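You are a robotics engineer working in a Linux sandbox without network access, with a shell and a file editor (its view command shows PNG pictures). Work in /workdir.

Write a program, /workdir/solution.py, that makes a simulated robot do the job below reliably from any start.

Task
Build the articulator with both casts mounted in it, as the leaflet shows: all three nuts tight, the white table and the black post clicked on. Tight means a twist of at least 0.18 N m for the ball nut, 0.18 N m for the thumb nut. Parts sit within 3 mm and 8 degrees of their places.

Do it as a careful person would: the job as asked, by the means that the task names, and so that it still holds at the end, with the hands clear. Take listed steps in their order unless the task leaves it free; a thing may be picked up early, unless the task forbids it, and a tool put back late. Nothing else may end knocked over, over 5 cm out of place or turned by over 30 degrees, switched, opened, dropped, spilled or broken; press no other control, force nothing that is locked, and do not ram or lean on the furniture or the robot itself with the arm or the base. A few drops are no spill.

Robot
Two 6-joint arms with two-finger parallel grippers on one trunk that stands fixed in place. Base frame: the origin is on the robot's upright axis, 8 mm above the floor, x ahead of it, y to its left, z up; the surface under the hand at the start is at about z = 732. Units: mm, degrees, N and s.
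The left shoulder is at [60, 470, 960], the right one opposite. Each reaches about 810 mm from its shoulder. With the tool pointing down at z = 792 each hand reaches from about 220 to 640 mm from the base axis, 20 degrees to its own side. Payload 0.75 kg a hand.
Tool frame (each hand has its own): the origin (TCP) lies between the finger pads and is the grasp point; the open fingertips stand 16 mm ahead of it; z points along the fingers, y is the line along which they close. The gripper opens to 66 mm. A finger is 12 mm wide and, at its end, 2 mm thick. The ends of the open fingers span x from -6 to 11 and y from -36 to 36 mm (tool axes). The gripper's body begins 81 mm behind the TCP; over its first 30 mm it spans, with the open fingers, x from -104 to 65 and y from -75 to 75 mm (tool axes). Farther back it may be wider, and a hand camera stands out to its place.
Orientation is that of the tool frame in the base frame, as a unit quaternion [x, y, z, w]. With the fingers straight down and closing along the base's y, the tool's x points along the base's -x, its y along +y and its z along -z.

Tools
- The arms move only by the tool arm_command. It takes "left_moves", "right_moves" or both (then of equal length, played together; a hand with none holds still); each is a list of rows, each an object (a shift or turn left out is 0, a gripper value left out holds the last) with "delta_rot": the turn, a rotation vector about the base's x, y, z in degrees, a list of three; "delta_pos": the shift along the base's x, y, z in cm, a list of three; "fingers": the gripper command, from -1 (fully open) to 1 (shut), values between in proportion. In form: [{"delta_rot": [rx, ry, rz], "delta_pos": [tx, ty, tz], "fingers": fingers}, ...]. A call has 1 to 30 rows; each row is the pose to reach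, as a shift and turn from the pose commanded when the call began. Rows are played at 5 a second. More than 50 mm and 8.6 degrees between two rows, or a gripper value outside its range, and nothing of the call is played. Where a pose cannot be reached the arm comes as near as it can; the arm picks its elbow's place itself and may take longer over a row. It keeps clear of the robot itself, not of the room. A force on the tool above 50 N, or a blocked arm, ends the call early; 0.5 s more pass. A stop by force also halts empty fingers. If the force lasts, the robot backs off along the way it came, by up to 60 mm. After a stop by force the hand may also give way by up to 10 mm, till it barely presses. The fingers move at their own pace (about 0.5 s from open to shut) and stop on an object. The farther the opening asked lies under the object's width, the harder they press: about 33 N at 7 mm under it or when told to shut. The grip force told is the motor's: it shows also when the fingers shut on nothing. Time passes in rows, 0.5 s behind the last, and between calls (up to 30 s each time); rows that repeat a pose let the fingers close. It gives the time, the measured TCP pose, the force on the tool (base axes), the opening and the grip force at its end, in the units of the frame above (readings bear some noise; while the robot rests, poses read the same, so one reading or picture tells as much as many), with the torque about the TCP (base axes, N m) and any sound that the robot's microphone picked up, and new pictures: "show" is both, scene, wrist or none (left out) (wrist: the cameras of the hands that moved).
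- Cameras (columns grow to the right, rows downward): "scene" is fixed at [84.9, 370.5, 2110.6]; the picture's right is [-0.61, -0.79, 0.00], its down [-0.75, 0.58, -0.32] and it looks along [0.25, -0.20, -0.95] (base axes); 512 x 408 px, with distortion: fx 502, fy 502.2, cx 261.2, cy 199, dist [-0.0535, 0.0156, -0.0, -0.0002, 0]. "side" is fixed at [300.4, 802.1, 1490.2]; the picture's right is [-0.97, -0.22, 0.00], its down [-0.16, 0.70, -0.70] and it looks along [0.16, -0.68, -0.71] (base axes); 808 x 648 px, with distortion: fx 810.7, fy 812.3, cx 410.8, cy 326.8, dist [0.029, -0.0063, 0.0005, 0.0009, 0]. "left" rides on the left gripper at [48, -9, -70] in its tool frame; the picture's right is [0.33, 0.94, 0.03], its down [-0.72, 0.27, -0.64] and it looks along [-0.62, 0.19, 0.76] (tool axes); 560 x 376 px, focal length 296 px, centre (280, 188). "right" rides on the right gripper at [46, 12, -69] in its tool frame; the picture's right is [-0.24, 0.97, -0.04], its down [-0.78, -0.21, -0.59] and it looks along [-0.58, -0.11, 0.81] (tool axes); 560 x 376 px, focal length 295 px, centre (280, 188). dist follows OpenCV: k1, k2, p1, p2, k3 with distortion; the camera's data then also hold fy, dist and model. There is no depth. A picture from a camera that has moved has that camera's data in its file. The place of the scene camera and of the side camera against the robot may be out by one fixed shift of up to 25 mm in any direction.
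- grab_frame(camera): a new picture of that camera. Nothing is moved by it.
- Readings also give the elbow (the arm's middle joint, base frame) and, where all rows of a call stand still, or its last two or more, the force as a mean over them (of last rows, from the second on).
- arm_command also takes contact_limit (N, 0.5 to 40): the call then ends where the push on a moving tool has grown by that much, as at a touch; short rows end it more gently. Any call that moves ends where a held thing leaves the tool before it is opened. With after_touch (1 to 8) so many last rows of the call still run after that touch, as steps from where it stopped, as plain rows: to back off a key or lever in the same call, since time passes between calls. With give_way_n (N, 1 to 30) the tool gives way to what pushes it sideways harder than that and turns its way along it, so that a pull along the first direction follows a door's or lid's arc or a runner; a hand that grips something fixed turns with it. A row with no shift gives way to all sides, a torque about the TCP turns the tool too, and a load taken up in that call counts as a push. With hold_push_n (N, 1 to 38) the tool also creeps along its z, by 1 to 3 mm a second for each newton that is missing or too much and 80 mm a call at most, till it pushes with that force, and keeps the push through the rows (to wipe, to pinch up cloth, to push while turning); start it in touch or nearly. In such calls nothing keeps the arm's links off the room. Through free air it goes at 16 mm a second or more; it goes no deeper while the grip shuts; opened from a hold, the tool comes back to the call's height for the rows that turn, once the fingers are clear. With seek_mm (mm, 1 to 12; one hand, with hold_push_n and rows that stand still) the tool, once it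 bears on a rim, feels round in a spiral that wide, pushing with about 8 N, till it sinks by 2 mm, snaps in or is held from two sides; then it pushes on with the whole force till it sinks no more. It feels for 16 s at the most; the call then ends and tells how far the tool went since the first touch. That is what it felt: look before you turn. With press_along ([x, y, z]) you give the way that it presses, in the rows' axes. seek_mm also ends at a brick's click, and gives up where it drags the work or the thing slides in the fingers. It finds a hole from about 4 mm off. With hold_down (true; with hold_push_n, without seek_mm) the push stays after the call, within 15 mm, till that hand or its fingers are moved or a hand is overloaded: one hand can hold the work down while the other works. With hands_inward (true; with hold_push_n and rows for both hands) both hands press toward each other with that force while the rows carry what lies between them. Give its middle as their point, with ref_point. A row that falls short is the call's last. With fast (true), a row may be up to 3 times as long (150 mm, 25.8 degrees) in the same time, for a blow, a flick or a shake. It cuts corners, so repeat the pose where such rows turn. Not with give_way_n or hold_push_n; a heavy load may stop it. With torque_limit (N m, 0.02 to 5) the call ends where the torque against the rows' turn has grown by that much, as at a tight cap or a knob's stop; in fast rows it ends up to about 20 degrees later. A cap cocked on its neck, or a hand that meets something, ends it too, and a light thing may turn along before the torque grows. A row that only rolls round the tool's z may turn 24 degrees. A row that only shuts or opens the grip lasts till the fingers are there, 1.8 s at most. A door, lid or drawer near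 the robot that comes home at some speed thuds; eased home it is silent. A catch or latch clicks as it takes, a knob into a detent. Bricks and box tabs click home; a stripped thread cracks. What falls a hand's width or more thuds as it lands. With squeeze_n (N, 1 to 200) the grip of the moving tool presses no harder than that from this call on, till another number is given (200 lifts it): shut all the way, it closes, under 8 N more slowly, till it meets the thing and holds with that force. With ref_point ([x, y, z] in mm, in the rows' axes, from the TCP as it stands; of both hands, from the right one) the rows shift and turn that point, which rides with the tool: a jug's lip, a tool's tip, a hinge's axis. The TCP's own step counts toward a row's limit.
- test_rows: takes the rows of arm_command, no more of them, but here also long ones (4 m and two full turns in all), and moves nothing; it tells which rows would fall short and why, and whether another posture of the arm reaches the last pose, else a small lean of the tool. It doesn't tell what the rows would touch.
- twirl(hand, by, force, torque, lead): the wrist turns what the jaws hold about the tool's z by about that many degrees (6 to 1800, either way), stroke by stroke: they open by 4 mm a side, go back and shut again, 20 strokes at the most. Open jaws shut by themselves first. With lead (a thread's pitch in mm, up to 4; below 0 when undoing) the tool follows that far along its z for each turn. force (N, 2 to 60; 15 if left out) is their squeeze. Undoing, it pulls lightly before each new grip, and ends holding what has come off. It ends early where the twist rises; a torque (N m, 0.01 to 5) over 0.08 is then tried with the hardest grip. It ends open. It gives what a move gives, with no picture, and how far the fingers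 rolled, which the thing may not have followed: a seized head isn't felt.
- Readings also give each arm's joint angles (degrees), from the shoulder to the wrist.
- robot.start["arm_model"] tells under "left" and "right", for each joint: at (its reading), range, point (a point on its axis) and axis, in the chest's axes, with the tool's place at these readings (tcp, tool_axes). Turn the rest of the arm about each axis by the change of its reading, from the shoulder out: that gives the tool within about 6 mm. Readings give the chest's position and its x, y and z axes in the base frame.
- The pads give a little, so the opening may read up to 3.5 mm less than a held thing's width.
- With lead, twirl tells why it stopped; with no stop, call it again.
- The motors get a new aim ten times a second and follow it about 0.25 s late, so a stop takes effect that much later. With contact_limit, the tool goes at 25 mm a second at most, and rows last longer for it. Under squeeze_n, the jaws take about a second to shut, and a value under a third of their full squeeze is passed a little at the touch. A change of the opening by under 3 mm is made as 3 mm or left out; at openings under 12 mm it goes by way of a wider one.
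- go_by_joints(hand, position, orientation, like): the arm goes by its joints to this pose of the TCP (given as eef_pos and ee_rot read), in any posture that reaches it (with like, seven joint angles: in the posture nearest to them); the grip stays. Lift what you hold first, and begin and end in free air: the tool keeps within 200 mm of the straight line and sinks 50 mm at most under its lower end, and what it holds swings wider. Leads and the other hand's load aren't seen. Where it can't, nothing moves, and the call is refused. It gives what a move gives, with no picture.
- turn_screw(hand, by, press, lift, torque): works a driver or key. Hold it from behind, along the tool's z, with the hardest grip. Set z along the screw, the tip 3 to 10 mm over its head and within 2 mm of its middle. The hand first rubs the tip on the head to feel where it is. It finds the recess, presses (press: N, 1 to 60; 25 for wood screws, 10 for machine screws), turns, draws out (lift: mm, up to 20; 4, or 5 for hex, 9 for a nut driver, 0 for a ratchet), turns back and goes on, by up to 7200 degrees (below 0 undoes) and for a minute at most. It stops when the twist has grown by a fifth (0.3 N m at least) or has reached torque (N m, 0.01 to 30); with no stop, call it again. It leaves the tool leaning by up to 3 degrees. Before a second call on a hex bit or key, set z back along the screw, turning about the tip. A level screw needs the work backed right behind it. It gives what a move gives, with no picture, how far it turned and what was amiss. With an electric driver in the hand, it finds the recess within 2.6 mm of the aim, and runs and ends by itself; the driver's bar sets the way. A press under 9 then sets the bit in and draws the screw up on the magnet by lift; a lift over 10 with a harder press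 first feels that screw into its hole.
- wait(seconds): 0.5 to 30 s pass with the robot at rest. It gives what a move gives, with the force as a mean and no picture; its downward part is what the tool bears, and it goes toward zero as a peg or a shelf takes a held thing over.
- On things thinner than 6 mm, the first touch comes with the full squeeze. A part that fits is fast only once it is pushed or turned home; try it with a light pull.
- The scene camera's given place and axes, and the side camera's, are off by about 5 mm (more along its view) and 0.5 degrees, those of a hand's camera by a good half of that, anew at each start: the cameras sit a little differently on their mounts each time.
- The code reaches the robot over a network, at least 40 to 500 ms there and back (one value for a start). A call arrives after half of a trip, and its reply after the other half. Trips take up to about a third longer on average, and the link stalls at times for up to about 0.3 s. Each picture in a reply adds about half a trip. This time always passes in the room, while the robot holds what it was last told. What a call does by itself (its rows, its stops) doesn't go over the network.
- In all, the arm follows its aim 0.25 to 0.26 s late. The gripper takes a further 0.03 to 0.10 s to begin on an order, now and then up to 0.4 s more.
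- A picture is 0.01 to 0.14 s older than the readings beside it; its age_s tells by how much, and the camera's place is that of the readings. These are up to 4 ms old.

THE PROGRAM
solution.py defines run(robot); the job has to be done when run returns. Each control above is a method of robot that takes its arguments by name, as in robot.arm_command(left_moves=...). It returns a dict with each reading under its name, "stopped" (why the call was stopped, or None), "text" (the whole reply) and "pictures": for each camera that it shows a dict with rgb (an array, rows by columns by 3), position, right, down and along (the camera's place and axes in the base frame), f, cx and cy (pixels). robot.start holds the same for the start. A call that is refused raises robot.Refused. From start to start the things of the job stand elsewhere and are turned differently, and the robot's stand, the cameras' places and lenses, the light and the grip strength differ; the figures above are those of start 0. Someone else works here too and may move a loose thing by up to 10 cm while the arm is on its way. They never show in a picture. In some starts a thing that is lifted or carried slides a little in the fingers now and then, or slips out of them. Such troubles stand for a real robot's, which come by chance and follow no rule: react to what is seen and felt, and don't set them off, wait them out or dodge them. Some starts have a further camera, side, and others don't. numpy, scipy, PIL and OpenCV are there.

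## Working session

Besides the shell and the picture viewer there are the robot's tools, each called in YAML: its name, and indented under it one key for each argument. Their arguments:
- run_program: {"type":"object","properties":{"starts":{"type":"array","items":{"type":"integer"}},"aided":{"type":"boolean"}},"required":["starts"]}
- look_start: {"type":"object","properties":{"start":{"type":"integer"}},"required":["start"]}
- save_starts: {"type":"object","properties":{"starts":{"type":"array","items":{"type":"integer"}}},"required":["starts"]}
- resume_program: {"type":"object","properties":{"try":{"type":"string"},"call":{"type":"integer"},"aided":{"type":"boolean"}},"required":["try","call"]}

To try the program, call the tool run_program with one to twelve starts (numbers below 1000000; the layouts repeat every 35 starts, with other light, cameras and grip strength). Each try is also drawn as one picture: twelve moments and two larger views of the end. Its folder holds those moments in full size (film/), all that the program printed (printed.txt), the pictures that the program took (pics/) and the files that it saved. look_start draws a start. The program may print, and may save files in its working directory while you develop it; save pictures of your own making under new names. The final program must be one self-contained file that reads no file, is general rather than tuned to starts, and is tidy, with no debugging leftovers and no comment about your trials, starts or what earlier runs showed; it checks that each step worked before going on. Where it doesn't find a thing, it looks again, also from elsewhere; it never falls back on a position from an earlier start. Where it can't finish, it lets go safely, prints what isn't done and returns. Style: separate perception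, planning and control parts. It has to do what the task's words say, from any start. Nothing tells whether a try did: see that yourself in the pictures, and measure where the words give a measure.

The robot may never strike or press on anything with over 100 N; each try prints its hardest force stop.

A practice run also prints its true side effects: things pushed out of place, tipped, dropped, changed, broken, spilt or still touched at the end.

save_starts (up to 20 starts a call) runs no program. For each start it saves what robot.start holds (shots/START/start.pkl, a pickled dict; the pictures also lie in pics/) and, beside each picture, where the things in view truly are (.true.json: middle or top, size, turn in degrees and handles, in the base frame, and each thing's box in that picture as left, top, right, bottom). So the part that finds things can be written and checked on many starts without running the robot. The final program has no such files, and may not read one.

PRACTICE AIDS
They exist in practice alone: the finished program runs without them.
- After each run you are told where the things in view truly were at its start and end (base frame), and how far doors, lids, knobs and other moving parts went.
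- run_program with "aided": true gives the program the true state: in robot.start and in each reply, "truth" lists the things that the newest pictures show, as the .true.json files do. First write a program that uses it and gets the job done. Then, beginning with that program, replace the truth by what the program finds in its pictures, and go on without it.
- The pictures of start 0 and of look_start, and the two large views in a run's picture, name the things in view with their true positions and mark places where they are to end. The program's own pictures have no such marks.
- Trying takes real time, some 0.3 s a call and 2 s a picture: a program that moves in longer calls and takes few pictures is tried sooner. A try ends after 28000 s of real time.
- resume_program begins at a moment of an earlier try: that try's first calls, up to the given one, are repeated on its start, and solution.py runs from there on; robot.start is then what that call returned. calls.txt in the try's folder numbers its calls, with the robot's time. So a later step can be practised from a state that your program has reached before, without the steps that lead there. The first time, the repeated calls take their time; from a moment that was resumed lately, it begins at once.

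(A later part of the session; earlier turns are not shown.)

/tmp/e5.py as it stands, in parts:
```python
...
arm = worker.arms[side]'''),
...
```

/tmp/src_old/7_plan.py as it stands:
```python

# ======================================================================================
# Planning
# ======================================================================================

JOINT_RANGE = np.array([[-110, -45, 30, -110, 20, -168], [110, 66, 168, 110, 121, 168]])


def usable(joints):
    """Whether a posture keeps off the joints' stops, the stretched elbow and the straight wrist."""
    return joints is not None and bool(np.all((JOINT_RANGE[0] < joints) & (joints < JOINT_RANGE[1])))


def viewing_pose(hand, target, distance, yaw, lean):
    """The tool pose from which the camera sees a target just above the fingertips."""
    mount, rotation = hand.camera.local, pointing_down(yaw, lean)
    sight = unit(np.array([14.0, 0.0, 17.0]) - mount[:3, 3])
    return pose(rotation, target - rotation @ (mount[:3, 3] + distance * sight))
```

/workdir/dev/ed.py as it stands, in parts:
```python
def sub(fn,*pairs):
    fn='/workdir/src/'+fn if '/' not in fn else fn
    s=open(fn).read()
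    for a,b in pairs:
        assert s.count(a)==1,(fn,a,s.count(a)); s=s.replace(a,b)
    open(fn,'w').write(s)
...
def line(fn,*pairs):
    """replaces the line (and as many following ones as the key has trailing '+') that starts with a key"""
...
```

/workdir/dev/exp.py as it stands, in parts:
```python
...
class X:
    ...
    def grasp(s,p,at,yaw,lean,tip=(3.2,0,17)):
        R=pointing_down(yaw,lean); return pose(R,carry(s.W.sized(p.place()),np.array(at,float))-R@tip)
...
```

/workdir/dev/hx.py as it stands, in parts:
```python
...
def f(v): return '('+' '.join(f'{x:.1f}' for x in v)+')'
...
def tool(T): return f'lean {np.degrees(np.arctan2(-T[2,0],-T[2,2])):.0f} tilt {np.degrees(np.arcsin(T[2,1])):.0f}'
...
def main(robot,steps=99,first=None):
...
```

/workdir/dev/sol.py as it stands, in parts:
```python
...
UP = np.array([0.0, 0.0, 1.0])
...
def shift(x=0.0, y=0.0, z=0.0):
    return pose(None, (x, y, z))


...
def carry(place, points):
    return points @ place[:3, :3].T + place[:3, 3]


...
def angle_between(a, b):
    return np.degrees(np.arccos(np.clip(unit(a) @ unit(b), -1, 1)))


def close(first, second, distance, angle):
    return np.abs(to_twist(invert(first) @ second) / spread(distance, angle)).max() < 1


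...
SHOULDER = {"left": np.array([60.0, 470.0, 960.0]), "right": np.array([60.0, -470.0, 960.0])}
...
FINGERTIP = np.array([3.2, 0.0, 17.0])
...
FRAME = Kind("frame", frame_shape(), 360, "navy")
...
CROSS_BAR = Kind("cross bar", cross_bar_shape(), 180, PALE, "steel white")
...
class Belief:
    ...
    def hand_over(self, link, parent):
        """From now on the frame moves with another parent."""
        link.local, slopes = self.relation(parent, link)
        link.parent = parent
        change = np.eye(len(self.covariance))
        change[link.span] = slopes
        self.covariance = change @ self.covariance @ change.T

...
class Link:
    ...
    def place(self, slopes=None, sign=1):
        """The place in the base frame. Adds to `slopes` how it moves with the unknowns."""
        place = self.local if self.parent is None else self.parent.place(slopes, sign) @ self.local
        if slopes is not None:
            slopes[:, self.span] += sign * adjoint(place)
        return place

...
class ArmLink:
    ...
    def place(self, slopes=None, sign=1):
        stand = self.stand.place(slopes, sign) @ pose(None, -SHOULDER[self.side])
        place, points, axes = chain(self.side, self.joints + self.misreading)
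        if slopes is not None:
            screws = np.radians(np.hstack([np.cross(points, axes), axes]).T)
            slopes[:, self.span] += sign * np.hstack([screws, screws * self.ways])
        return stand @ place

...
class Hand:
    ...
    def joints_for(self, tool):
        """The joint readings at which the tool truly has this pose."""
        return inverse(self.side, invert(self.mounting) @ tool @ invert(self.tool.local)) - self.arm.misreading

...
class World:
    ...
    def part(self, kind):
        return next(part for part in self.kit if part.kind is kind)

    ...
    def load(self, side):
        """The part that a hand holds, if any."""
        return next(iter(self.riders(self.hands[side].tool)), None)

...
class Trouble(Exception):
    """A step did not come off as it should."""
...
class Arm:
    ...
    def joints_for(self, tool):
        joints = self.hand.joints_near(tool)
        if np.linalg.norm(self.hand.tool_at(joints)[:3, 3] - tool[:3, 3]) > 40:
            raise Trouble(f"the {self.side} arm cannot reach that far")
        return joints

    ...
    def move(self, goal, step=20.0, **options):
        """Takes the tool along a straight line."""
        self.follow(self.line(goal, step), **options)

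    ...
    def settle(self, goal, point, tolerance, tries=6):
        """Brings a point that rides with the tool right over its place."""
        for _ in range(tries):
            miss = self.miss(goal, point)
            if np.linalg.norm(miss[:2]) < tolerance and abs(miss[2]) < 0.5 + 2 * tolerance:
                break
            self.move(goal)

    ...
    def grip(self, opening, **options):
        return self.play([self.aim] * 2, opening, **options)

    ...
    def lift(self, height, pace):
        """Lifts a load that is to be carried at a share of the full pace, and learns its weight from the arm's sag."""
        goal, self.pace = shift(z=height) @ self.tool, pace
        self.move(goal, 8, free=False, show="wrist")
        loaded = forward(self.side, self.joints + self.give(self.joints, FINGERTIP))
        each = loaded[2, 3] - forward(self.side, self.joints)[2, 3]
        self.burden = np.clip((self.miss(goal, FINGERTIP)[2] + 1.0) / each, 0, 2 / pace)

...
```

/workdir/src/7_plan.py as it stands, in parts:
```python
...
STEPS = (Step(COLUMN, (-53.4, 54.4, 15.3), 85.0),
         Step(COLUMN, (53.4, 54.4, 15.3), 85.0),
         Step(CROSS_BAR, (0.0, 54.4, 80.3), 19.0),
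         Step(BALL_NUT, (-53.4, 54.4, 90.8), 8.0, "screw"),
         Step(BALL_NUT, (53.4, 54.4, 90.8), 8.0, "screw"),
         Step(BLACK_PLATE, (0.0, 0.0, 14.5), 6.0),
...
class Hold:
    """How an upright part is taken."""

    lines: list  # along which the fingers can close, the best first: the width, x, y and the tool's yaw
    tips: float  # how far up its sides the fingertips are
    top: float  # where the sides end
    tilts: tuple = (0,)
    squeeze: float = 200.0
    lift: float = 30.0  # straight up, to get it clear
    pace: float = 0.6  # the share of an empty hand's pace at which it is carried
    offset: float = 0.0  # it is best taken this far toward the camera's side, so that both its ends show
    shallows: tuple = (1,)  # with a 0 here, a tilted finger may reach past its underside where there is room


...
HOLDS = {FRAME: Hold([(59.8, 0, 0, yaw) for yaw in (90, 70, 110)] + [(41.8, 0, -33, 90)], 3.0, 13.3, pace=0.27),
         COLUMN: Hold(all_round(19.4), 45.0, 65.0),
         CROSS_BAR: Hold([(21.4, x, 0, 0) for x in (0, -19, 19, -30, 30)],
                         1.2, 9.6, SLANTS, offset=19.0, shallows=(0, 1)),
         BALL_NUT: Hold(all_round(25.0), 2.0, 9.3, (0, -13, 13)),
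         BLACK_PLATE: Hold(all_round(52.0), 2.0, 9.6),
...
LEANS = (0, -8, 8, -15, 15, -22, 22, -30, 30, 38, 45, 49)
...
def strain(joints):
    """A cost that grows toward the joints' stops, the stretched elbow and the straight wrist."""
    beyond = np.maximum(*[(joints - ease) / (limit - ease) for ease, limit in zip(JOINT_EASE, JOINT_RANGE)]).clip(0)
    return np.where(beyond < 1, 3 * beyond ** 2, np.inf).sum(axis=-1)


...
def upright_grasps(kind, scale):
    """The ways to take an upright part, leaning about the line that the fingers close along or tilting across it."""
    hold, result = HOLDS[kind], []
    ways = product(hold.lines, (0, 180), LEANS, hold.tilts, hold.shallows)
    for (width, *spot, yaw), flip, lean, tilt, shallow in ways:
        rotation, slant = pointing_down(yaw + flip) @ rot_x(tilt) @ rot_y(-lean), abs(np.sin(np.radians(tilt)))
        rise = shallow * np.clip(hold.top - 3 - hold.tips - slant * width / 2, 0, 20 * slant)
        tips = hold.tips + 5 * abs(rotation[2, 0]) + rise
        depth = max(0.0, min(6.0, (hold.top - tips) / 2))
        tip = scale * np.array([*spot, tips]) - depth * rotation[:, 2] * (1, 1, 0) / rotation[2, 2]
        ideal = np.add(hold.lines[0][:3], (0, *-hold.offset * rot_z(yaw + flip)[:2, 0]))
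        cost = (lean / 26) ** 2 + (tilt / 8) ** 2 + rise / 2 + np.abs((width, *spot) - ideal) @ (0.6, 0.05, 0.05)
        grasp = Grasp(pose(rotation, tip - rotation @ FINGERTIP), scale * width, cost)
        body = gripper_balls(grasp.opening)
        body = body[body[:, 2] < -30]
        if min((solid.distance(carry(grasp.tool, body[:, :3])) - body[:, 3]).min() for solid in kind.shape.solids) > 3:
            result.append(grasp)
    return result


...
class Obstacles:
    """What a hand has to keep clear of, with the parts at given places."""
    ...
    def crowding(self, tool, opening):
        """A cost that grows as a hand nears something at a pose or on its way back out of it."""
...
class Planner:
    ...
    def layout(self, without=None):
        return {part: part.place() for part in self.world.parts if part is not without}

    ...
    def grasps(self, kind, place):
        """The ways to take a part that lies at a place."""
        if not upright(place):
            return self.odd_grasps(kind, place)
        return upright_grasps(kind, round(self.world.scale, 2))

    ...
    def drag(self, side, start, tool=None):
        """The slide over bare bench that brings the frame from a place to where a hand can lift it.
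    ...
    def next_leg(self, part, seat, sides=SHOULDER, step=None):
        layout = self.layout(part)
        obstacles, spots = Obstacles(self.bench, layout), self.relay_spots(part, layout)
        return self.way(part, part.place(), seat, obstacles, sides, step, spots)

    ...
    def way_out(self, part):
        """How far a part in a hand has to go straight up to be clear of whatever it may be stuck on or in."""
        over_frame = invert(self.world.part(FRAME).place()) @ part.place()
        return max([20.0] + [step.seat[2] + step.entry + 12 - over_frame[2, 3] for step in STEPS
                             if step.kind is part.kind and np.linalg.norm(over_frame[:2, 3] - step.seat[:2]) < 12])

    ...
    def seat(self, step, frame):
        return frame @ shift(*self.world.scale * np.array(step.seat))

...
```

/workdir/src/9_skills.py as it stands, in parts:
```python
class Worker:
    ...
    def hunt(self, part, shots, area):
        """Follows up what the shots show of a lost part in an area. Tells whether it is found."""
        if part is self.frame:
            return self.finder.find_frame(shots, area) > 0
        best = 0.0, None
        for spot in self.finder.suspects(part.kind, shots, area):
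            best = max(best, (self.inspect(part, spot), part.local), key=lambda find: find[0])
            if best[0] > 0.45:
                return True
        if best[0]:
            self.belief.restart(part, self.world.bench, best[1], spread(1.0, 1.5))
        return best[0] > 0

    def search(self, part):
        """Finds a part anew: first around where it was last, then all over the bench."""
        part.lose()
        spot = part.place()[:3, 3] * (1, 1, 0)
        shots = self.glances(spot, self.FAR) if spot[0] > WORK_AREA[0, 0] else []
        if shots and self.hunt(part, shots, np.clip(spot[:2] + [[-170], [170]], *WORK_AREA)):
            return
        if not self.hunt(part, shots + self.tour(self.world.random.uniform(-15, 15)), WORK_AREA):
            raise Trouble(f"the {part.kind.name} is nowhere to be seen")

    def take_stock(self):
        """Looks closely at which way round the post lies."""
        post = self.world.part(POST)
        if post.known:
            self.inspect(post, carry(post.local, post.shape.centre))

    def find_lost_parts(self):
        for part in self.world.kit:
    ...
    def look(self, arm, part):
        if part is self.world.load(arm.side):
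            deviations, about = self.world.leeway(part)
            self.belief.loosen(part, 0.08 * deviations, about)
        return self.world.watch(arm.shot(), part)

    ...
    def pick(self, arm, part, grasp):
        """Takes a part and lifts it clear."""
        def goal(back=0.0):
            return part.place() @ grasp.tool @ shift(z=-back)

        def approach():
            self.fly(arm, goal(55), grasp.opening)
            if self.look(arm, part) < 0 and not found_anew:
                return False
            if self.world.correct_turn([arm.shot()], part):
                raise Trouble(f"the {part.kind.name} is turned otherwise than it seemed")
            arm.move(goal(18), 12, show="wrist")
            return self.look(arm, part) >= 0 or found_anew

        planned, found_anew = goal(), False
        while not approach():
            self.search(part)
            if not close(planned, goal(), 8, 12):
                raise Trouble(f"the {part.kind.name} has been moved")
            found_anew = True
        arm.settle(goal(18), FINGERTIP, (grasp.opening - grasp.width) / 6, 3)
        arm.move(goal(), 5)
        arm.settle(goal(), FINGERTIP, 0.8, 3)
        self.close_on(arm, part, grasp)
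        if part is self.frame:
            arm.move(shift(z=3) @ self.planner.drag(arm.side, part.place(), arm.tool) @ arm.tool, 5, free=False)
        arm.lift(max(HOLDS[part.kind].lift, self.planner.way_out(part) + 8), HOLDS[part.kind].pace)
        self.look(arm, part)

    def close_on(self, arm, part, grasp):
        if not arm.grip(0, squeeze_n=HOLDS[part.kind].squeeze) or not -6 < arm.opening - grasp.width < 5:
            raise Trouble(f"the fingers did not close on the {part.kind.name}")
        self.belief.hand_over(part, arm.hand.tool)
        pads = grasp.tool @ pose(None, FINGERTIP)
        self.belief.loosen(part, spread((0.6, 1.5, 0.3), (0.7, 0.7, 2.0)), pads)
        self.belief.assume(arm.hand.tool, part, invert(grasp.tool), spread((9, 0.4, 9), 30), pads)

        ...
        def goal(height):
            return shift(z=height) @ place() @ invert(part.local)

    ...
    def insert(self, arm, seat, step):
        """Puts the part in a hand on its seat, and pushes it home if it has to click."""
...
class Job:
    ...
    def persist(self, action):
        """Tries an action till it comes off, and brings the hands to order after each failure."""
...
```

View /workdir/view/a.png

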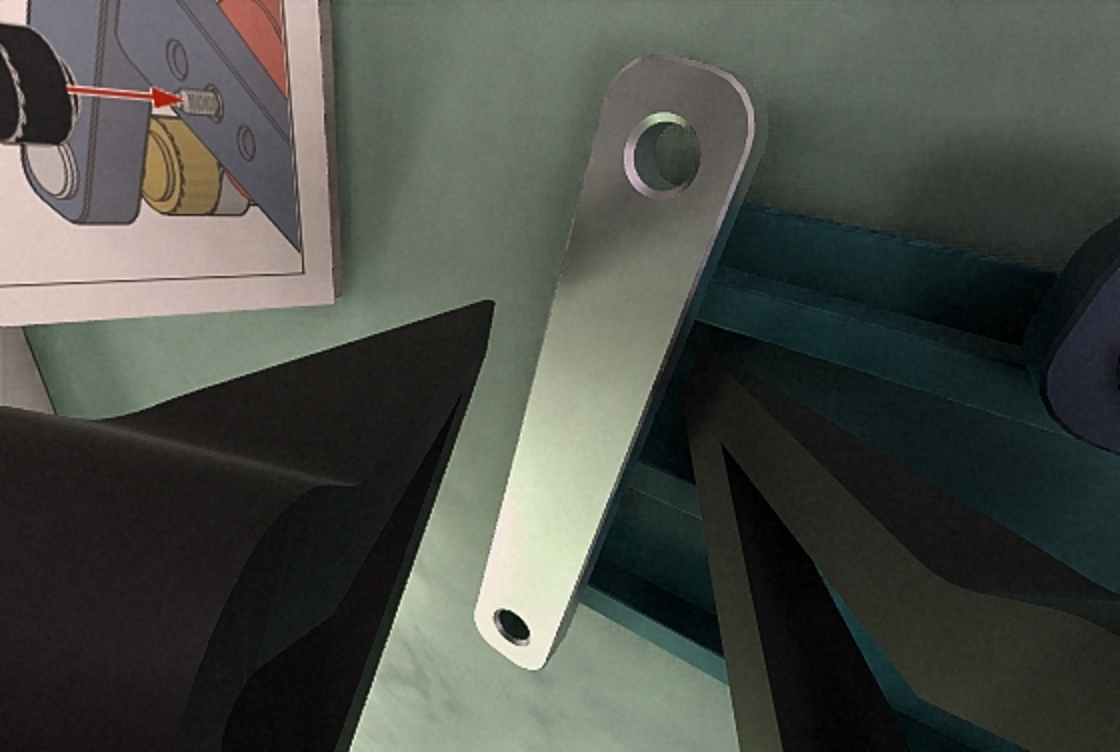

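```bash
cd /workdir && cp dev/sol.py solution.py; W=150 ./lg 054_start196 93 101; awk '$1>=94&&$1<=101{printf "%s |", $1; for(i=4;i<=9;i++) printf " %.2f", $i; printf " |"; for(i=10;i<=15;i++) printf " %.1f", $i; printf " |"; for(i=16;i<=18;i++) printf " %s",$i; print ""}' runs/054_start196/aims.txt; echo; awk '$1>=95&&$1<=103{printf "%s |", $1; for(i=4;i<=9;i++) printf " %.2f", $i; printf " |"; for(i=10;i<=15;i++) printf " %.1f", $i; printf " |"; for(i=16;i<=18;i++) printf " %s",$i; print ""}' runs/049_start165/aims.txt; sed -n 262,340p src/6_find.py
```

```text
 93 look frame 0.66 bel (400.4 -68.1 780.7) y-179 t0 | d (-2.4 -0.9 0.3) y-179 t0
 93 look column 0.26 bel (348.2 -124.8 779.4) y135 t0.3 | d (-2.2 -1.2 0.6) y-115 t0 inframe (52.9 54.2 16) loc (52.8 54.4 15.3)
 93 DUMP == cross bar t 304.1 real 339
 93 pick left cross bar lean 0 tilt -30 q [ -32. 66. 41. 14. 45. -115.]
 94 look cross bar 0.49 bel (663.4 152.1 751.7) y76 t0.7 | d (-0.4 -2.1 -0.7) y76 t0
 95 look cross bar 0.46 bel (663.4 152 751.7) y76 t0.9 | d (-0.4 -2 -0.7) y76 t0
 95 settle (0.3 0.5 -3.6)
 99 settle (-1.3 0.3 -1.1)
 100 shut 21.4 F(21.7 -13.4 0.9) T0.09 w21.8 tip(661.5 133.1 747.7)
 101 burden 1.9 
 101 look cross bar 0.31 bel (660.6 153.6 775.5) y77 t1.5 | d (-0.6 -1.6 -0.5) y77 t2
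 101 insert
 101 hover
94 | -33.36 54.15 55.89 15.99 42.49 -118.21 | -33.5 54.9 55.4 15.4 42.9 -117.9 | 3.1 -2.1 3.5
95 | -32.24 61.33 46.73 13.57 42.44 -115.11 | -32.3 62.1 47.2 13.1 42.6 -114.6 | -13.7 8.7 3.7
96 | -31.95 65.39 41.42 12.95 43.68 -114.35 | -32.1 65.7 42.6 12.6 43.3 -114.0 | -18.9 11.4 2.3
97 | -31.94 62.81 41.38 12.94 43.26 -114.54 | -32.0 65.7 42.6 12.6 42.6 -114.3 | 18.1 -11.2 -5.5
98 | -31.93 64.09 41.33 12.92 43.70 -114.42 | -32.0 65.7 42.8 12.7 42.7 -114.3 | 14.1 -8.3 -2.5
99 | -32.08 62.81 41.24 12.88 43.81 -114.38 | -32.0 65.7 42.5 12.1 43.4 -113.8 | -4.3 2.7 -4.5
100 | -32.08 62.81 41.24 12.88 43.81 -114.38 | -32.0 65.6 42.6 12.5 42.9 -114.1 | 21.7 -13.4 0.9
101 | -32.04 59.64 42.28 12.39 46.18 -113.63 | -32.0 62.7 43.4 11.7 45.9 -113.2 | 2.5 -1.6 -6.7

95 | 44.50 52.51 60.29 -10.30 25.24 -5.20 | 44.4 53.6 60.2 -10.0 26.2 -5.5 | -10.5 -10.9 2.5
96 | 43.95 61.33 46.98 -7.94 28.99 -7.85 | 44.0 61.8 48.0 -7.7 28.8 -8.0 | -14.6 -13.2 2.3
97 | 43.83 66.72 38.61 -7.24 32.02 -8.89 | 44.0 67.5 39.2 -7.3 32.1 -8.8 | -15.7 -15.7 2.9
98 | 43.81 64.13 39.03 -7.68 31.77 -8.92 | 44.0 67.3 36.9 -7.6 33.5 -9.0 | -10.6 -10.7 0.0
99 | 43.97 66.04 37.36 -7.93 32.40 -8.80 | 44.0 67.5 37.8 -7.9 32.6 -8.8 | 13.4 12.7 -2.2
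100 | 43.74 64.52 39.19 -7.24 31.71 -9.12 | 43.9 66.4 41.0 -7.8 30.9 -8.1 | 16.8 17.8 -6.4
101 | 43.74 66.88 38.35 -7.33 32.12 -9.07 | 43.9 66.3 40.2 -7.8 31.7 -8.2 | -9.6 -10.2 3.3
102 | 43.74 67.14 38.09 -7.24 32.25 -9.23 | 43.9 66.3 40.1 -7.9 31.5 -8.2 | 1.6 3.2 2.3
103 | 43.74 67.14 38.09 -7.24 32.25 -9.23 | 43.9 66.3 40.1 -8.2 31.5 -8.2 | 2.0 2.2 2.4
    """Where the bench is bare, and what stands on it or near it besides the parts."""

    STEP = 2.5
    GROOVES = [oblong(12, -45, 45, 0) + (x, 0, 0) for x in (-19, 19)]  # between the rails that bear the cross bar
    ROBOT = [block(212, 900, 700, 855, -25), *[drum(95, 855, 1010, x, y, 12) for x, y, _ in SHOULDER.values()]]

    def __init__(self, finder, shots):
        self.world = finder.world
        self.spots = level_grid(WORK_AREA, self.STEP)
        bare = np.uint8(finder.tint_map(shots, ("bench", "shade"), self.spots) > 0.02)
        racks = np.uint8(finder.tint_map(shots, ("teal",), self.spots + 10 * UP) > 0.02)
        paper = finder.tint_map(shots, ("white", "steel", "floor"), self.spots)
        perched = [part for part in self.world.parts if part.kind in RACKED]
        standing = self.footprints({part: part.place() for part in self.world.parts if part not in perched})
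        covered = self.footprints({part: part.place() for part in perched})
        racks = cv2.morphologyEx(racks & ~cv2.dilate(standing, disc(3)), cv2.MORPH_OPEN, disc(1))
        racks = cv2.morphologyEx(racks | covered, cv2.MORPH_CLOSE, disc(3))
        known = cv2.dilate(standing | racks, disc(4))
        leaflets = self.find_leaflet(bare | known, np.where(known, -0.5, paper))
        self.solids = self.ROBOT + leaflets
        self.bare = cv2.morphologyEx(bare | cv2.dilate(standing, disc(2)), cv2.MORPH_CLOSE, disc(4)) & ~racks
        self.ground = cv2.erode(cv2.morphologyEx(self.bare | racks, cv2.MORPH_CLOSE, disc(20)), disc(2))
        tall = (1 - cv2.morphologyEx(self.bare | racks, cv2.MORPH_CLOSE, disc(6))) * (self.spots[..., 0] > 520)
        for leaflet in leaflets:
            tall &= ~cv2.dilate(self.draw([leaflet.corners]), disc(4))
        tall = np.minimum(15 * tall + 2 * self.STEP * cv2.distanceTransform(tall, cv2.DIST_L2, 3), 160)
        bars = [part.place() for part in perched if part.kind is CROSS_BAR]
        grooves = self.draw(carry(bar, groove) for bar in bars for groove in self.GROOVES)
        self.heights = np.maximum(np.float32(racks * (RACK_HEIGHT - 9.0 * grooves)), tall)
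        self.broad_heights = cv2.dilate(self.heights, disc(7))

    def find_leaflet(self, bare, paper):
        """The wedge under the leaflet, which leans back from a long straight edge of paper on the bench."""
        foot = self.spots[2:-2][(paper[4:] > 0.05) & (bare[:-4] > 0)]
        foot = foot[(np.abs(foot[:, 0] - 620) < 140) & (np.abs(foot[:, 1]) < 380)]
        bins = np.arange(300.0, 900.0, 2.0)
        votes = [(counts.max(), yaw, bins[counts.argmax()] + 1) for yaw in np.arange(-30, 30, 0.5)
                 for counts in [np.convolve(np.histogram(foot @ rot_z(yaw)[:, 0], bins)[0], np.ones(3), "same")]]
        count, yaw, distance = max(votes)
        if count < 40:
            return []
        points = self.spots @ rot_z(yaw)
        strip = np.abs(points[..., 0] - distance - 9) < 6
        order = np.argsort(points[strip][:, 1])
        along, total = points[strip][order, 1], np.cumsum(1 - 2.0 * bare[strip][order] * (paper[strip][order] < 0.05))
        middle = np.searchsorted(along, np.median([y for x, y, _ in foot @ rot_z(yaw) if abs(x - distance) < 4]))
        ends = along[total[:middle + 1].argmin()], along[middle + total[middle:].argmax()]
        corners = [(distance + back, y, z) for y in ends for back, z in ((0, 0), (150, 0), (150, 275))]
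        return [Solid(carry(self.world.bench.place() @ pose(rot_z(yaw)), np.array(corners)))]

    def cells(self, points):
        return (points[..., 1::-1] - WORK_AREA[0, ::-1]) / self.STEP

    def read(self, layer, points):
        cells = np.clip(np.rint(self.cells(points)), 0, np.array(layer.shape[::-1]) - 1).astype(int)
        return layer[cells[..., 1], cells[..., 0]]

    def draw(self, bodies):
        mask = np.zeros(self.spots.shape[:2], np.uint8)
        for corners in bodies:
            fill(mask, self.cells(corners))
        return mask

    def outline_in(self, view, back):
        """The pixels of a view that show the bench or what lies on it. `back` is the base in the camera's axes."""
        square = np.array([(x, y, 0.0) for x in (300, 500) for y in (-100, 100)])
        seen = carry(back @ self.world.bench.place(), square)
        pixels = view.focal * seen[:, :2] / seen[:, 2:] + view.centre
        mask = cv2.warpPerspective(self.ground, cv2.findHomography(self.cells(square), pixels)[0], tuple(view.size))
        return mask & ~view.silhouette(self, back)

    def footprints(self, layout):
        return self.draw(carry(self.world.sized(place), solid.corners)
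                         for part, place in layout.items() for solid in part.shape.solids)

    def room(self, layout):
        """For each spot, how far the bare bench reaches around it."""
        free = cv2.copyMakeBorder((self.bare & ~self.footprints(layout))[1:-1, 1:-1], 1, 1, 1, 1, cv2.BORDER_CONSTANT)
        return self.STEP * cv2.distanceTransform(free, cv2.DIST_L2, 5)
```

```bash
cd /workdir && cat dev/ed.py; cat build.sh; grep -n "def leeway" -A16 src/5_world.py; grep -n "def resting" -A8 src/*.py; grep -n "^def close" -A5 src/*.py; grep -n "def hand_over" -A16 src/4_belief.py;  grep -n "def restart" -A14 src/4_belief.py; grep -n "def watch" -A30 src/5_world.py
```

```text
def sub(fn,*pairs):
    fn='/workdir/src/'+fn if '/' not in fn else fn
    s=open(fn).read()
    for a,b in pairs:
        assert s.count(a)==1,(fn,a,s.count(a)); s=s.replace(a,b)
    open(fn,'w').write(s)
def between(fn,a,b,new):
    fn='/workdir/src/'+fn; s=open(fn).read(); i=s.index(a); j=s.index(b,i+1) if b else len(s); open(fn,'w').write(s[:i]+new+s[j:])

def line(fn,*pairs):
    """replaces the line (and as many following ones as the key has trailing '+') that starts with a key"""
    fn='/workdir/src/'+fn; L=open(fn).read().split('\n')
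    for key,new in pairs:
        n=len(key)-len(key.rstrip('@')); key=key.rstrip('@')
        I=[i for i,l in enumerate(L) if l.strip().startswith(key)]; assert len(I)==1,(fn,key,I)
        i=I[0]; ind=L[i][:len(L[i])-len(L[i].lstrip())]
        L[i:i+1+n]=[(ind+x if not x.startswith('<') else x[1:]) if x else '' for x in new.split('\n')]
    open(fn,'w').write('\n'.join(L))
#!/bin/bash
cd /workdir && cat src/[0-9]*.py > dev/sol.py && python -c "import ast;ast.parse(open('dev/sol.py').read())"
238:    def leeway(self, part):
239-        """How far a part may have moved unnoticed, along and about the axes of a place in it."""
240-        centre = self.scale * part.shape.centre
241-        if part.parent is self.bench:
242-            return spread((5.0, 5.0, 0), (0, 0, 6.0)), pose(part.local[:3, :3].T, centre)
243-        if isinstance(part.parent, Part):
244-            return spread(2.5, 4.0), pose(None, centre)
245-        return spread((2.5, 0.3, 2.5), (3.0, 6.0, 2.0)), invert(part.local) @ pose(None, FINGERTIP)
246-
247-    def watch(self, shot, part):
248-        """Like see, for a part with all that is on it.
249-
250-        It follows a part that was pushed a little, or that slid or swung in the fingers."""
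251-        members = sorted([part, *self.riders(part)], key=lambda member: -self.prominence(shot, member))[:7]
252-        demands = {part: (0.3, 0.1) if part.parent is self.bench and part.kind is not FRAME else (0.1, None)}
253-        may_swing = part.parent is self.recall(shot).tool and part.shape.radius > 25
254-        swings = (15, -15, 30, -30, 45, -45, 60, -60) if may_swing else ()
src/6_find.py:12:def resting(shape, rotation, spot, scale):
src/6_find.py-13-    """The place of a shape that is turned so and rests with its middle over a spot."""
src/6_find.py-14-    turned = scale * shape.corners @ rotation.T
src/6_find.py-15-    return pose(rotation, spot - (*(scale * rotation @ shape.centre)[:2], turned[:, 2].min() * (rotation[2, 2] < 0.99)))
src/6_find.py-16-
src/6_find.py-17-
src/6_find.py-18-class Finder:
src/6_find.py-19-    """Finds parts whose place is not known: colours propose places, and edges confirm one of them."""
src/6_find.py-20-
src/1_geometry.py:82:def close(first, second, distance, angle):
src/1_geometry.py-83-    return np.abs(to_twist(invert(first) @ second) / spread(distance, angle)).max() < 1
src/1_geometry.py-84-
src/1_geometry.py-85-
src/1_geometry.py-86-def upright(place):
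src/1_geometry.py-87-    return place[2, 2] > 0.8
57:    def hand_over(self, link, parent):
58-        """From now on the frame moves with another parent."""
59-        link.local, slopes = self.relation(parent, link)
60-        link.parent = parent
61-        change = np.eye(len(self.covariance))
62-        change[link.span] = slopes
63-        self.covariance = change @ self.covariance @ change.T
64-
65-    def correct(self, slopes, information, pull):
66-        """Takes in a measurement, given as its information matrix and that matrix times its residual."""
67-        shared = self.covariance @ slopes.T
68-        gain = shared @ np.linalg.inv(np.eye(len(slopes)) + information @ slopes @ shared)
69-        self.covariance = self.covariance - gain @ information @ shared.T
70-        self.covariance = (self.covariance + self.covariance.T) / 2
71-        change = gain @ pull
72-        self.scale *= 1 + change[0]
73-        for link in self.links:
29:    def restart(self, link, parent, local, deviations, about=np.eye(4)):
30-        link.parent, link.local = parent, local
31-        self.covariance[link.span] = 0
32-        self.covariance[:, link.span] = 0
33-        self.loosen(link, deviations, about)
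34-
35-    def fade(self, link, memory, deviations):
36-        """Lets a small error that changes with the posture keep only a share of its value."""
37-        link.local = from_twist(memory * to_twist(link.local))
38-        self.covariance[link.span] *= memory
39-        self.covariance[:, link.span] *= memory
40-        self.loosen(link, deviations * np.sqrt(1 - memory ** 2))
41-
42-    def relation(self, base, link):
43-        """The place of one frame in another, and how its twist depends on the unknowns."""
247:    def watch(self, shot, part):
248-        """Like see, for a part with all that is on it.
249-
250-        It follows a part that was pushed a little, or that slid or swung in the fingers."""
251-        members = sorted([part, *self.riders(part)], key=lambda member: -self.prominence(shot, member))[:7]
252-        demands = {part: (0.3, 0.1) if part.parent is self.bench and part.kind is not FRAME else (0.1, None)}
253-        may_swing = part.parent is self.recall(shot).tool and part.shape.radius > 25
254-        swings = (15, -15, 30, -30, 45, -45, 60, -60) if may_swing else ()
255-        caution = 0.45 if isinstance(part.parent, Part) else 0.16
256-        before, best, pads = self.belief.snapshot(), None, pose(None, FINGERTIP - 4 * UP)
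257-        for share, swing in [(0.0, 0), (0.3, 0), (1.0, 0)] + [(1.0, swing) for swing in swings]:
258-            if swing and best[0] > 0.17:
259-                break
260-            part.local = pads @ pose(rot_y(swing)) @ invert(pads) @ part.local
261-            deviations, about = self.leeway(part)
262-            self.belief.loosen(part, share * deviations, about)
263-            evidence = sum(self.see(shot, member, *demands.get(member, ())) for member in members)
264-            if not best or evidence > (1 + caution * share) * max(best[0], 0) + (0.05 if swing else 0.015):
265-                best = evidence, self.belief.snapshot()
266-            self.belief.restore(before)
267-        self.belief.restore(best[1])
268-        return best[0]
```

```bash
cd /workdir/dev && python3 - <<'E'
from ed import *
sub('9_skills.py',
("""        if part is self.frame:
            arm.move(shift(z=3) @ self.planner.drag(arm.side, part.place(), arm.tool) @ arm.tool, 5, free=False)
        arm.lift(max(HOLDS[part.kind].lift, self.planner.way_out(part) + 8), HOLDS[part.kind].pace)
        self.look(arm, part)
""","""        if part is self.frame:
            self.heave(arm, grasp)
        else:
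            arm.lift(max(HOLDS[part.kind].lift, self.planner.way_out(part) + 8), HOLDS[part.kind].pace)
            self.look(arm, part)

    def heave(self, arm, grasp):
        \"\"\"Slides the frame to where the hand can lift it, takes it anew if it creeps in the fingers, and lifts it.\"\"\"
        def make_sure():
            self.look(arm, frame)
            if arm.opening < grasp.width - 6 or angle_between(frame.place()[:3, 2], UP) > 8:
                self.snagged = frame
                raise Trouble("the frame has slipped in the fingers")

        frame, start = self.frame, shift(z=3) @ arm.tool
        slide, held = self.planner.drag(arm.side, frame.place(), arm.tool)[:3, 3], frame.local
        for stage in np.linspace(0, slide, int(np.linalg.norm(slide) / 30 + 1.9))[1:]:
            arm.move(shift(*stage) @ start, 5, free=False, show="wrist")
            make_sure()
            if not close(held, frame.local, 2.5, 5):
                self.belief.hand_over(frame, self.world.bench)
                arm.grip(grasp.opening)
                arm.settle(frame.place() @ grasp.tool, FINGERTIP, 0.8, 4)
                self.close_on(arm, frame, grasp)
                held = frame.local
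        arm.lift(HOLDS[FRAME].lift, HOLDS[FRAME].pace)
        make_sure()
"""))
sub('7_plan.py',
("    shallows: tuple = (1,)  # with a 0 here, a tilted finger may reach past its underside where there is room\n",
 "    dips: tuple = ()  # where there is room past its underside, tilted fingers may go this much deeper\n"),
("offset=19.0, shallows=(0, 1))","offset=19.0, dips=(0.0, 5.0))"),
("""    ways = product(hold.lines, (0, 180), LEANS, hold.tilts, hold.shallows)
    for (width, *spot, yaw), flip, lean, tilt, shallow in ways:""",
"""    tilts = [(tilt, dip) for tilt in hold.tilts for dip in (None, *hold.dips) if tilt or dip is None]
    for (width, *spot, yaw), flip, lean, (tilt, dip) in product(hold.lines, (0, 180), LEANS, tilts):"""),
("rise = shallow * np.clip(hold.top - 3 - hold.tips - slant * width / 2, 0, 20 * slant)",
 "rise = np.clip(hold.top - 3 - hold.tips - slant * width / 2, 0, 20 * slant) if dip is None else -dip * slant"),
("+ rise / 2 + np.abs","+ min(rise / 2, 2 * rise) + np.abs"))
E
cd .. && ./build.sh && grep -n "cost = (lean / 26)" src/7_plan.py | awk '{print length($0)}'; cat > solution.py <<'E'
import sys; sys.path.insert(0,'/workdir/dev')
import hx
def run(robot):
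    hx.Job.ATTEMPTS=4
    hx.main(robot, steps=0, first=lambda j:j.persist(j.prepare))
E
echo /workdir/runs/055_start197/s27.pkl > dev/resume.txt
```

```text
132
```

resume_program:
  try: "055_start197"
  call: 27
  aided: true

```text
start 197: the program ran to its end; ended at 243 s after 49 calls; force stops 0; side effects: none; picture: runs/058_start197/film.png
truly, at the start (base frame, mm): articulator frame middle [494.0, -5.0, 786.0], turned -20.0 degrees; column middle [321.0, 428.0, 769.0], turned 7.0 degrees; column middle [282.0, 193.0, 779.0], turned 114.0 degrees; cross bar middle [549.0, 277.0, 757.0], turned -83.0 degrees; black mounting plate middle [454.0, -206.0, 744.0], turned -104.0 degrees; yellow mounted cast middle [308.0, 0.0, 755.0], turned -61.0 degrees; wax bite middle [395.0, -370.0, 757.0], turned 82.0 degrees; blue mounted cast middle [589.0, -142.0, 757.0], turned -166.0 degrees; red mounting plate middle [366.0, -199.0, 750.0], turned -94.0 degrees; upper arm middle [441.0, 287.0, 762.0], turned -89.0 degrees; incisal pin middle [319.0, 212.0, 801.0], turned -79.0 degrees; ball nut middle [274.0, 424.0, 749.0], turned -118.0 degrees; ball nut middle [400.0, 147.0, 749.0], turned -52.0 degrees; pin table middle [381.0, 446.0, 743.0], turned 14.0 degrees; thumb nut middle [494.0, 170.0, 743.0], turned 64.0 degrees; prop post middle [579.0, 168.0, 743.0], turned -61.0 degrees
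truly, at the end (base frame, mm): articulator frame middle [371.0, 41.0, 786.0], turned 15.0 degrees; column middle [321.0, 428.0, 769.0], turned 7.0 degrees; column middle [282.0, 193.0, 779.0], turned 114.0 degrees; cross bar middle [549.0, 277.0, 757.0], turned -83.0 degrees; black mounting plate middle [454.0, -206.0, 744.0], turned -104.0 degrees; yellow mounted cast middle [307.0, -1.0, 755.0], turned -63.0 degrees; wax bite middle [395.0, -370.0, 757.0], turned 82.0 degrees; blue mounted cast middle [589.0, -142.0, 757.0], turned -166.0 degrees; red mounting plate middle [366.0, -199.0, 750.0], turned -94.0 degrees; upper arm middle [441.0, 287.0, 762.0], turned -89.0 degrees; incisal pin middle [319.0, 212.0, 801.0], turned -79.0 degrees; ball nut middle [274.0, 424.0, 749.0], turned -118.0 degrees; ball nut middle [400.0, 147.0, 749.0], turned -52.0 degrees; pin table middle [381.0, 446.0, 743.0], turned 14.0 degrees; thumb nut middle [494.0, 170.0, 743.0], turned 64.0 degrees; prop post middle [579.0, 168.0, 743.0], turned -61.0 degrees
```

```bash
cd /workdir && W=150 ./lg start197 0 999
```

```text
 27 DUMP == prepare t 131.5 real 0
 27 pick right frame lean 22 tilt 0 q [ 44. 61. 50. 14. 50. -36.]
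 29 look frame 0.18 bel (496.7 -4.5 785.1) y-20 t0 | d (-2.7 -0.5 0.9) y-20 t0
 30 look frame 0.13 bel (496.6 -4.5 785.4) y-20 t0 | d (-2.6 -0.5 0.6) y-20 t0
 31 settle (0.4 0.2 0)
 35 settle (0 0.4 -1.1)
 36 shut 59.8 F(-3.9 -3.4 1.1) T04 w57.7 tip(498 -0.7 740)
 37 look frame 0.13 bel (480.8 -20.8 786.1) y-22 t0 | d (-1.8 0.8 -0.1) y-22 t0
 40 settle (0.6 -0.2 -0.8)
 41 shut 59.8 F(-0.8 -2.3 4.3) T0.25 w57.7 tip(482.4 -18.2 740.1)
 42 look frame 0.15 bel (465.1 -37 786.4) y-22 t0.3 | d (-1.1 1 -0.4) y-22 t0
 47 settle (0.4 0.8 -1.7)
 48 shut 59.8 F(11.7 10.8 -0.8) T0.1 w57.7 tip(467.1 -33.4 740.4)
 49 look frame 0.13 bel (446 -55.4 786.4) y-23 t0.1 | d (-2 0.4 -0.4) y-23 t0
 51 settle (-0.2 -0.2 0.4)
 52 shut 59.8 F(-8.5 -8.7 4.4) T-0.19 w57.7 tip(447.7 -52.8 742.4)
 53 look frame 0.10 bel (429.1 -73.1 785.9) y-23 t0.7 | d (-2.1 0.1 0.1) y-24 t0
 57 settle (-0.1 -0.2 0.4)
 58 shut 59.8 F(-4.6 -3.5 1.8) T-0.13 w57.7 tip(430.2 -69.3 741.8)
 59 look frame 0.12 bel (411.6 -92.1 786.7) y-22 t0.3 | d (-1.6 1.1 -0.7) y-23 t0
 63 settle (0.2 0.4 -0.2)
 64 shut 59.8 F(-7 -5.4 4.1) T01 w57.7 tip(414.1 -88.7 742)
 65 burden 7.3 F(-0.6 -1 -13.4) T07 w57.7 tip(410.5 -94.2 759.1)
 65 look frame 0.15 bel (409.6 -96.4 803.7) y-23 t0.5 | d (-2.6 0.4 -0.7) y-22 t0
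 65 put_down
 67 look frame 0.14 bel (369.3 38.1 824.3) y15 t0.5 | d (-1.3 0.9 -0.3) y15 t1
 68 look frame 0.14 bel (371.6 39.1 798.9) y15 t0.6 | d (-1.6 0.9 0.1) y15 t1
 72 settle (0.2 -0.3 0.5)
 73 lower True (1.5 2.7 2.3) lean 22 tilt -0 F(-1.8 -2.5 -3.1) T0.14 w57.7 tip(371.4 43.5 742.5)
 73 let_go
 76 look frame 0.19 bel (371.9 41.1 784.7) y15 t0 | d (-0.9 -0.1 1.3) y15 t0
 76 DUMP == column t 243 real 88
 76 DUMP stop t 243 real 88
```

```bash
cd /workdir/dev && python3 - <<'E'
from ed import *
line('7_plan.py',("cost = (lean / 26) ** 2","cost = (lean / 26) ** 2 + (tilt / 8) ** 2 + min(rise / 2, 2 * rise)\ncost += np.abs((width, *spot) - ideal) @ (0.6, 0.05, 0.05)"))
E
cd .. && ./build.sh && cd dev && OPENBLAS_NUM_THREADS=1 python3 - <<'E'
import hx,pickle
from hx import *
for fn in ('../runs/054_start196/s93.pkl','../runs/049_start165/s93.pkl'):
    j=pickle.load(open(fn,'rb')); P=j.worker.planner; W=j.world; p=W.part(CROSS_BAR)
    leg,c=P.next_leg(p,j.seat(STEPS[2]),step=STEPS[2]); print(leg.side,tool(p.place()@leg.grasp.tool),c,carry(leg.grasp.tool,FINGERTIP))
    ob=Obstacles(P.bench,P.layout(p)); R=[]
    for g in P.grasps(CROSS_BAR,p.place()):
        for side in SHOULDER:
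            q=W.hands[side].joints_for(p.place()@g.tool); s=strain(q)
            if s<np.inf: R.append((s+g.cost+ob.crowding(p.place()@g.tool,g.opening),side,tool(p.place()@g.tool),f(carry(g.tool,FINGERTIP)),f((s,g.cost,ob.crowding(p.place()@g.tool,g.opening))),q[1:3].round()))
    for r in sorted(R,key=lambda r:r[0])[:9]: print(round(r[0],1),*r[1:])
E
```

```text
left lean 0 tilt -30 27.917918719783216 [-19.   -3.1  -1.3]
8.6 left lean 15 tilt 24 (17.6 -2.1 0.3) (1.9 5.3 1.5) [66. 41.]
9.2 left lean 8 tilt 24 (18.2 -2.2 -0.2) (2.6 5.0 1.5) [67. 38.]
9.2 left lean 22 tilt 24 (17.1 -1.9 0.9) (2.2 5.6 1.4) [67. 41.]
10.6 left lean -15 tilt -24 (17.6 -2.1 0.3) (1.9 7.2 1.5) [66. 41.]
10.8 left lean -8 tilt -24 (18.2 -2.2 -0.2) (2.3 6.9 1.6) [67. 39.]
11.4 left lean 15 tilt 24 (17.9 -1.6 2.4) (1.6 9.3 0.4) [66. 41.]
11.4 left lean -22 tilt -24 (17.1 -1.9 0.9) (2.4 7.5 1.5) [67. 41.]
11.7 left lean 15 tilt 24 (18.1 -1.4 3.4) (1.5 9.9 0.3) [65. 41.]
11.8 left lean 8 tilt 24 (18.4 -1.7 1.8) (2.3 9.1 0.4) [66. 39.]
right lean 38 tilt -14 10.89808359282614 [-16.   -0.8   2.9]
3.8 right lean 38 tilt -5 (-27.1 -0.3 3.8) (1.2 2.2 0.4) [65. 44.]
4.6 right lean 38 tilt -0 (-27.3 0.0 4.2) (1.6 2.7 0.4) [66. 42.]
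4.6 right lean 38 tilt -5 (-27.3 -0.2 4.2) (1.2 3.1 0.4) [65. 44.]
4.9 right lean 45 tilt 5 (-16.0 0.2 4.2) (2.3 2.5 0.0) [66. 45.]
5.3 right lean 38 tilt -5 (-28.0 -0.2 5.9) (1.0 3.9 0.4) [64. 45.]
5.4 right lean 45 tilt -0 (-16.2 0.0 4.6) (2.4 3.0 0.0) [65. 47.]
5.5 right lean 45 tilt -5 (-16.0 -0.2 4.2) (2.9 2.5 0.1) [64. 49.]
5.6 right lean 38 tilt -10 (-16.1 -0.5 3.3) (3.5 2.0 0.2) [68. 38.]
5.7 right lean 38 tilt 5 (-27.1 0.3 3.8) (2.6 2.2 0.8) [67. 39.]
```

```bash
cd /workdir && python3 - <<'E'
import glob,re,numpy as np
R=[]
for fn in sorted(glob.glob('runs/0[345]*/log.txt')):
    cur=None
    for l in open(fn):
        m=re.search(r'pick (\w+) (.*?) lean (\S+) tilt (\S+) q \[(.*)\]',l)
        if m: cur=dict(run=fn[5:-8],kind=m[2],q=np.array(m[5].split(),float),astray=0,miss=None,n=l.split()[0]); continue
        if cur is None: continue
        if 'ASTRAY' in l: cur['astray']=1
        m=re.search(r'settle \((.*)\)',l)
        if m: cur['miss']=np.array(m[1].split(),float)
        m=re.search(r'shut (\S+) .* w(\S+)',l)
        if m: cur['ok']=-6<float(m[2])-float(m[1])<5; R.append(cur); cur=None
        elif 'TROUBLE' in l: cur=None
for lo,hi in ((0,36),(36,40),(40,44),(44,50),(50,58),(58,70),(70,180)):
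    S=[r for r in R if lo<=r['q'][2]<hi and r['miss'] is not None]
    if S:
        M=np.array([r['miss'] for r in S]); print(lo,hi,len(S),'fail',sum(not r['ok'] for r in S),'astray',sum(r['astray'] for r in S),'xy',np.percentile(np.hypot(M[:,0],M[:,1]),[50,90,100]).round(1),'z',np.percentile(M[:,2],[0,10,50,90,100]).round(1))
for r in R:
    if not r['ok'] or r['astray'] or r['miss'] is not None and (np.hypot(*r['miss'][:2])>2.5 or abs(r['miss'][2])>3): print(r['run'],r['n'],r['kind'],r['q'][1:5],r['miss'],r['ok'],r['astray'])
E
```

```text
0 36 4 fail 0 astray 0 xy [0.6 2.3 3. ] z [-3.1 -2.7 -1.2 -0.3 -0.2]
36 40 24 fail 1 astray 1 xy [0.5 1.3 4. ] z [-3.  -1.4  0.4  3.3  9.5]
40 44 29 fail 0 astray 1 xy [0.6 1.4 4.8] z [-7.2 -1.4  0.   0.9  2. ]
44 50 118 fail 0 astray 2 xy [0.7 1.4 3.5] z [-4.3 -1.7 -0.5  1.1  3.4]
50 58 167 fail 0 astray 6 xy [0.6 1.5 4.3] z [-5.4 -1.7 -0.1  1.2  4.2]
58 70 145 fail 1 astray 1 xy [0.6 1.  2.6] z [-2.4 -1.3 -0.2  1.2  1.9]
70 180 871 fail 0 astray 8 xy [0.5 0.8 4.3] z [-3.6 -1.1 -0.2  0.7  5. ]
032_start56 629 black post [59. 51.  1. 71.] [ 1.  -1.6 -5.4] True 0
034_start74 482 yellow cast [ 65.  39. -15.  55.] [1.9 3.2 9.5] True 0
034_start74 577 thumb nut [57. 55. -1. 69.] [ 1.5 -4.   4.2] True 0
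034_start75 499 blue cast [ 10. 145.  -3.  33.] [-2.3 -0.9 -0.4] True 1
034_start75 626 thumb nut [58. 53.  1. 69.] [-0.8 -2.5 -5.1] True 1
034_start75 731 black post [ 39. 109. -98.  30.] [-0.6 -0.9  0.4] True 1
034_start77 72 frame [60. 51.  3. 63.] [ 0.2 -0.2 -0.1] True 1
034_start77 388 black plate [51. 69. -3. 59.] [ 0.  -0.2 -0.2] True 1
034_start79 337 black plate [ 27. 118.  -1.  40.] [-0.6  0.2 -1.4] True 1
034_start88 59 column [ 30. 103.   5.  71.] [ 2.1 -1.8  1.2] True 1
034_start88 489 thumb nut [56. 57.  0. 61.] [-0.6 -0.2 -0.7] True 1
034_start88 509 thumb nut [47. 76. -1. 57.] [2.8 3.3 1.7] True 0
034_start88 607 black post [65. 50. 38. 91.] [ 0.3 -0.5 -0. ] True 1
034_start88 646 incisal pin [47. 55. -3. 94.] [ 0.6 -0.1 -2.1] True 1
035_start118 483 wax bite [61. 43.  2. 62.] [ 1.3 -0.3 -0.7] True 1
035_start67 146 ball nut [ 31. 111. -15.  43.] [-1.7  1.3 -3.6] True 1
035_start91 82 cross bar [ 67.  48. -58.  47.] [ 1.4 -0.9  3.2] True 0
035_start91 103 cross bar [63. 45.  8. 67.] [2.4 2.5 2.2] True 0
035_start91 573 thumb nut [ 32. 106.   1.  42.] [-2.3  1.3 -1.4] True 0
036_start2 22 column [ 55.  56. -20.  44.] [-1.6 -1.3 -3.1] True 0
036_start2 177 black post [60. 51.  8. 56.] [ 0.2 -0.4 -1.6] True 1
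036_start20 218 yellow cast [ 62.  47. -23.  61.] [-0.2  0.1 -1.5] True 1
037_start111 410 blue cast [ 63.  45. -14.  53.] [-1.1 -0.7 -3.1] True 0
037_start130 27 column [30. 97.  3. 51.] [ 0.4 -0.1 -0.1] True 1
037_start130 49 column [43. 97. 55. 61.] [2.  1.9 5. ] True 1
037_start130 902 black post [65. 53. 62. 48.] [ 2.3 -2.   1.7] True 0
037_start131 498 white table [ 49.  73. -11.  41.] [-0.6 -0.5 -2.1] True 1
040_start131 79 cross bar [59. 47. -6. 72.] [-0.8  0.2 -3.6] True 0
040_start139 25 frame [56. 57. -1. 61.] [-1.3  3.  -0.9] True 0
041_start126 445 black plate [ 32. 108.   0.  41.] [2.5 1.2 2.2] True 0
041_start137 229 ball nut [59. 52.  3. 62.] [-1.7 -0.9 -3.5] True 0
041_start137 550 black post [  30.  146. -124.   42.] [-1.9  2.5  1. ] True 0
043_start142 25 column [59. 46. -5. 54.] [-1.4 -1.4 -4.3] True 1
043_start147 614 black post [67. 33. -3. 79.] [-1.1 -2.8 -3.1] True 0
043_start148 111 cross bar [ 59.  53. -33.  57.] [ 2.7 -1.1  3.3] True 0
043_start148 556 black post [68. 37. 28. 69.] [ 2.2 -3.3  3.7] True 0
043_start150 27 frame [58. 53. -0. 70.] [ 0.4 -1.  -3.3] True 0
044_start150 483 thumb nut [59. 49. -2. 74.] [ 1.4 -1.8  3.4] True 0
044_start152 91 cross bar [ 64.  40. -23.  67.] [-2.2  0.3 -3.6] True 0
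044_start158 115 cross bar [ 41. 104.  66.  52.] [-2.6 -1.1  0.9] True 0
049_start162 413 red plate [ 33. 109.  36.  43.] [ 2.5 -0.3  0.7] True 0
049_start165 93 cross bar [67. 39. -7. 32.] [1.  0.6 7.4] False 1
049_start165 137 cross bar [68. 41. 40. 32.] [-4.  -2.6 -7.2] True 0
049_start168 394 wax bite [53. 61. -9. 70.] [ 0.2 -0.2  0.9] False 0
050_start168 75 column [55. 51. -4. 66.] [ 2.  -1.3  3.2] True 0
050_start175 27 frame [53. 64. -1. 60.] [ 2.2 -1.3  1.2] True 0
050_start180 492 thumb nut [61. 47.  1. 64.] [-2.1 -1.8 -1.8] True 0
```

```bash
cd /workdir/dev && python3 - <<'E'
from ed import *
sub('9_skills.py',("""        arm.settle(goal(), FINGERTIP, 0.8, 3)
        self.close_on(arm, part, grasp)
""","""        for tolerance in (0.8, 1.6):
            arm.settle(goal(), FINGERTIP, tolerance, 3)
        self.close_on(arm, part, grasp)
"""))
E
cd .. && ./build.sh && python3 dev/lint.py; cat > solution.py <<'E'
import sys; sys.path.insert(0,'/workdir/dev')
import hx
def run(robot):
    hx.Job.ATTEMPTS=4
    hx.main(robot, steps=3)
E
```

```text
2870 lines; 0 long
```

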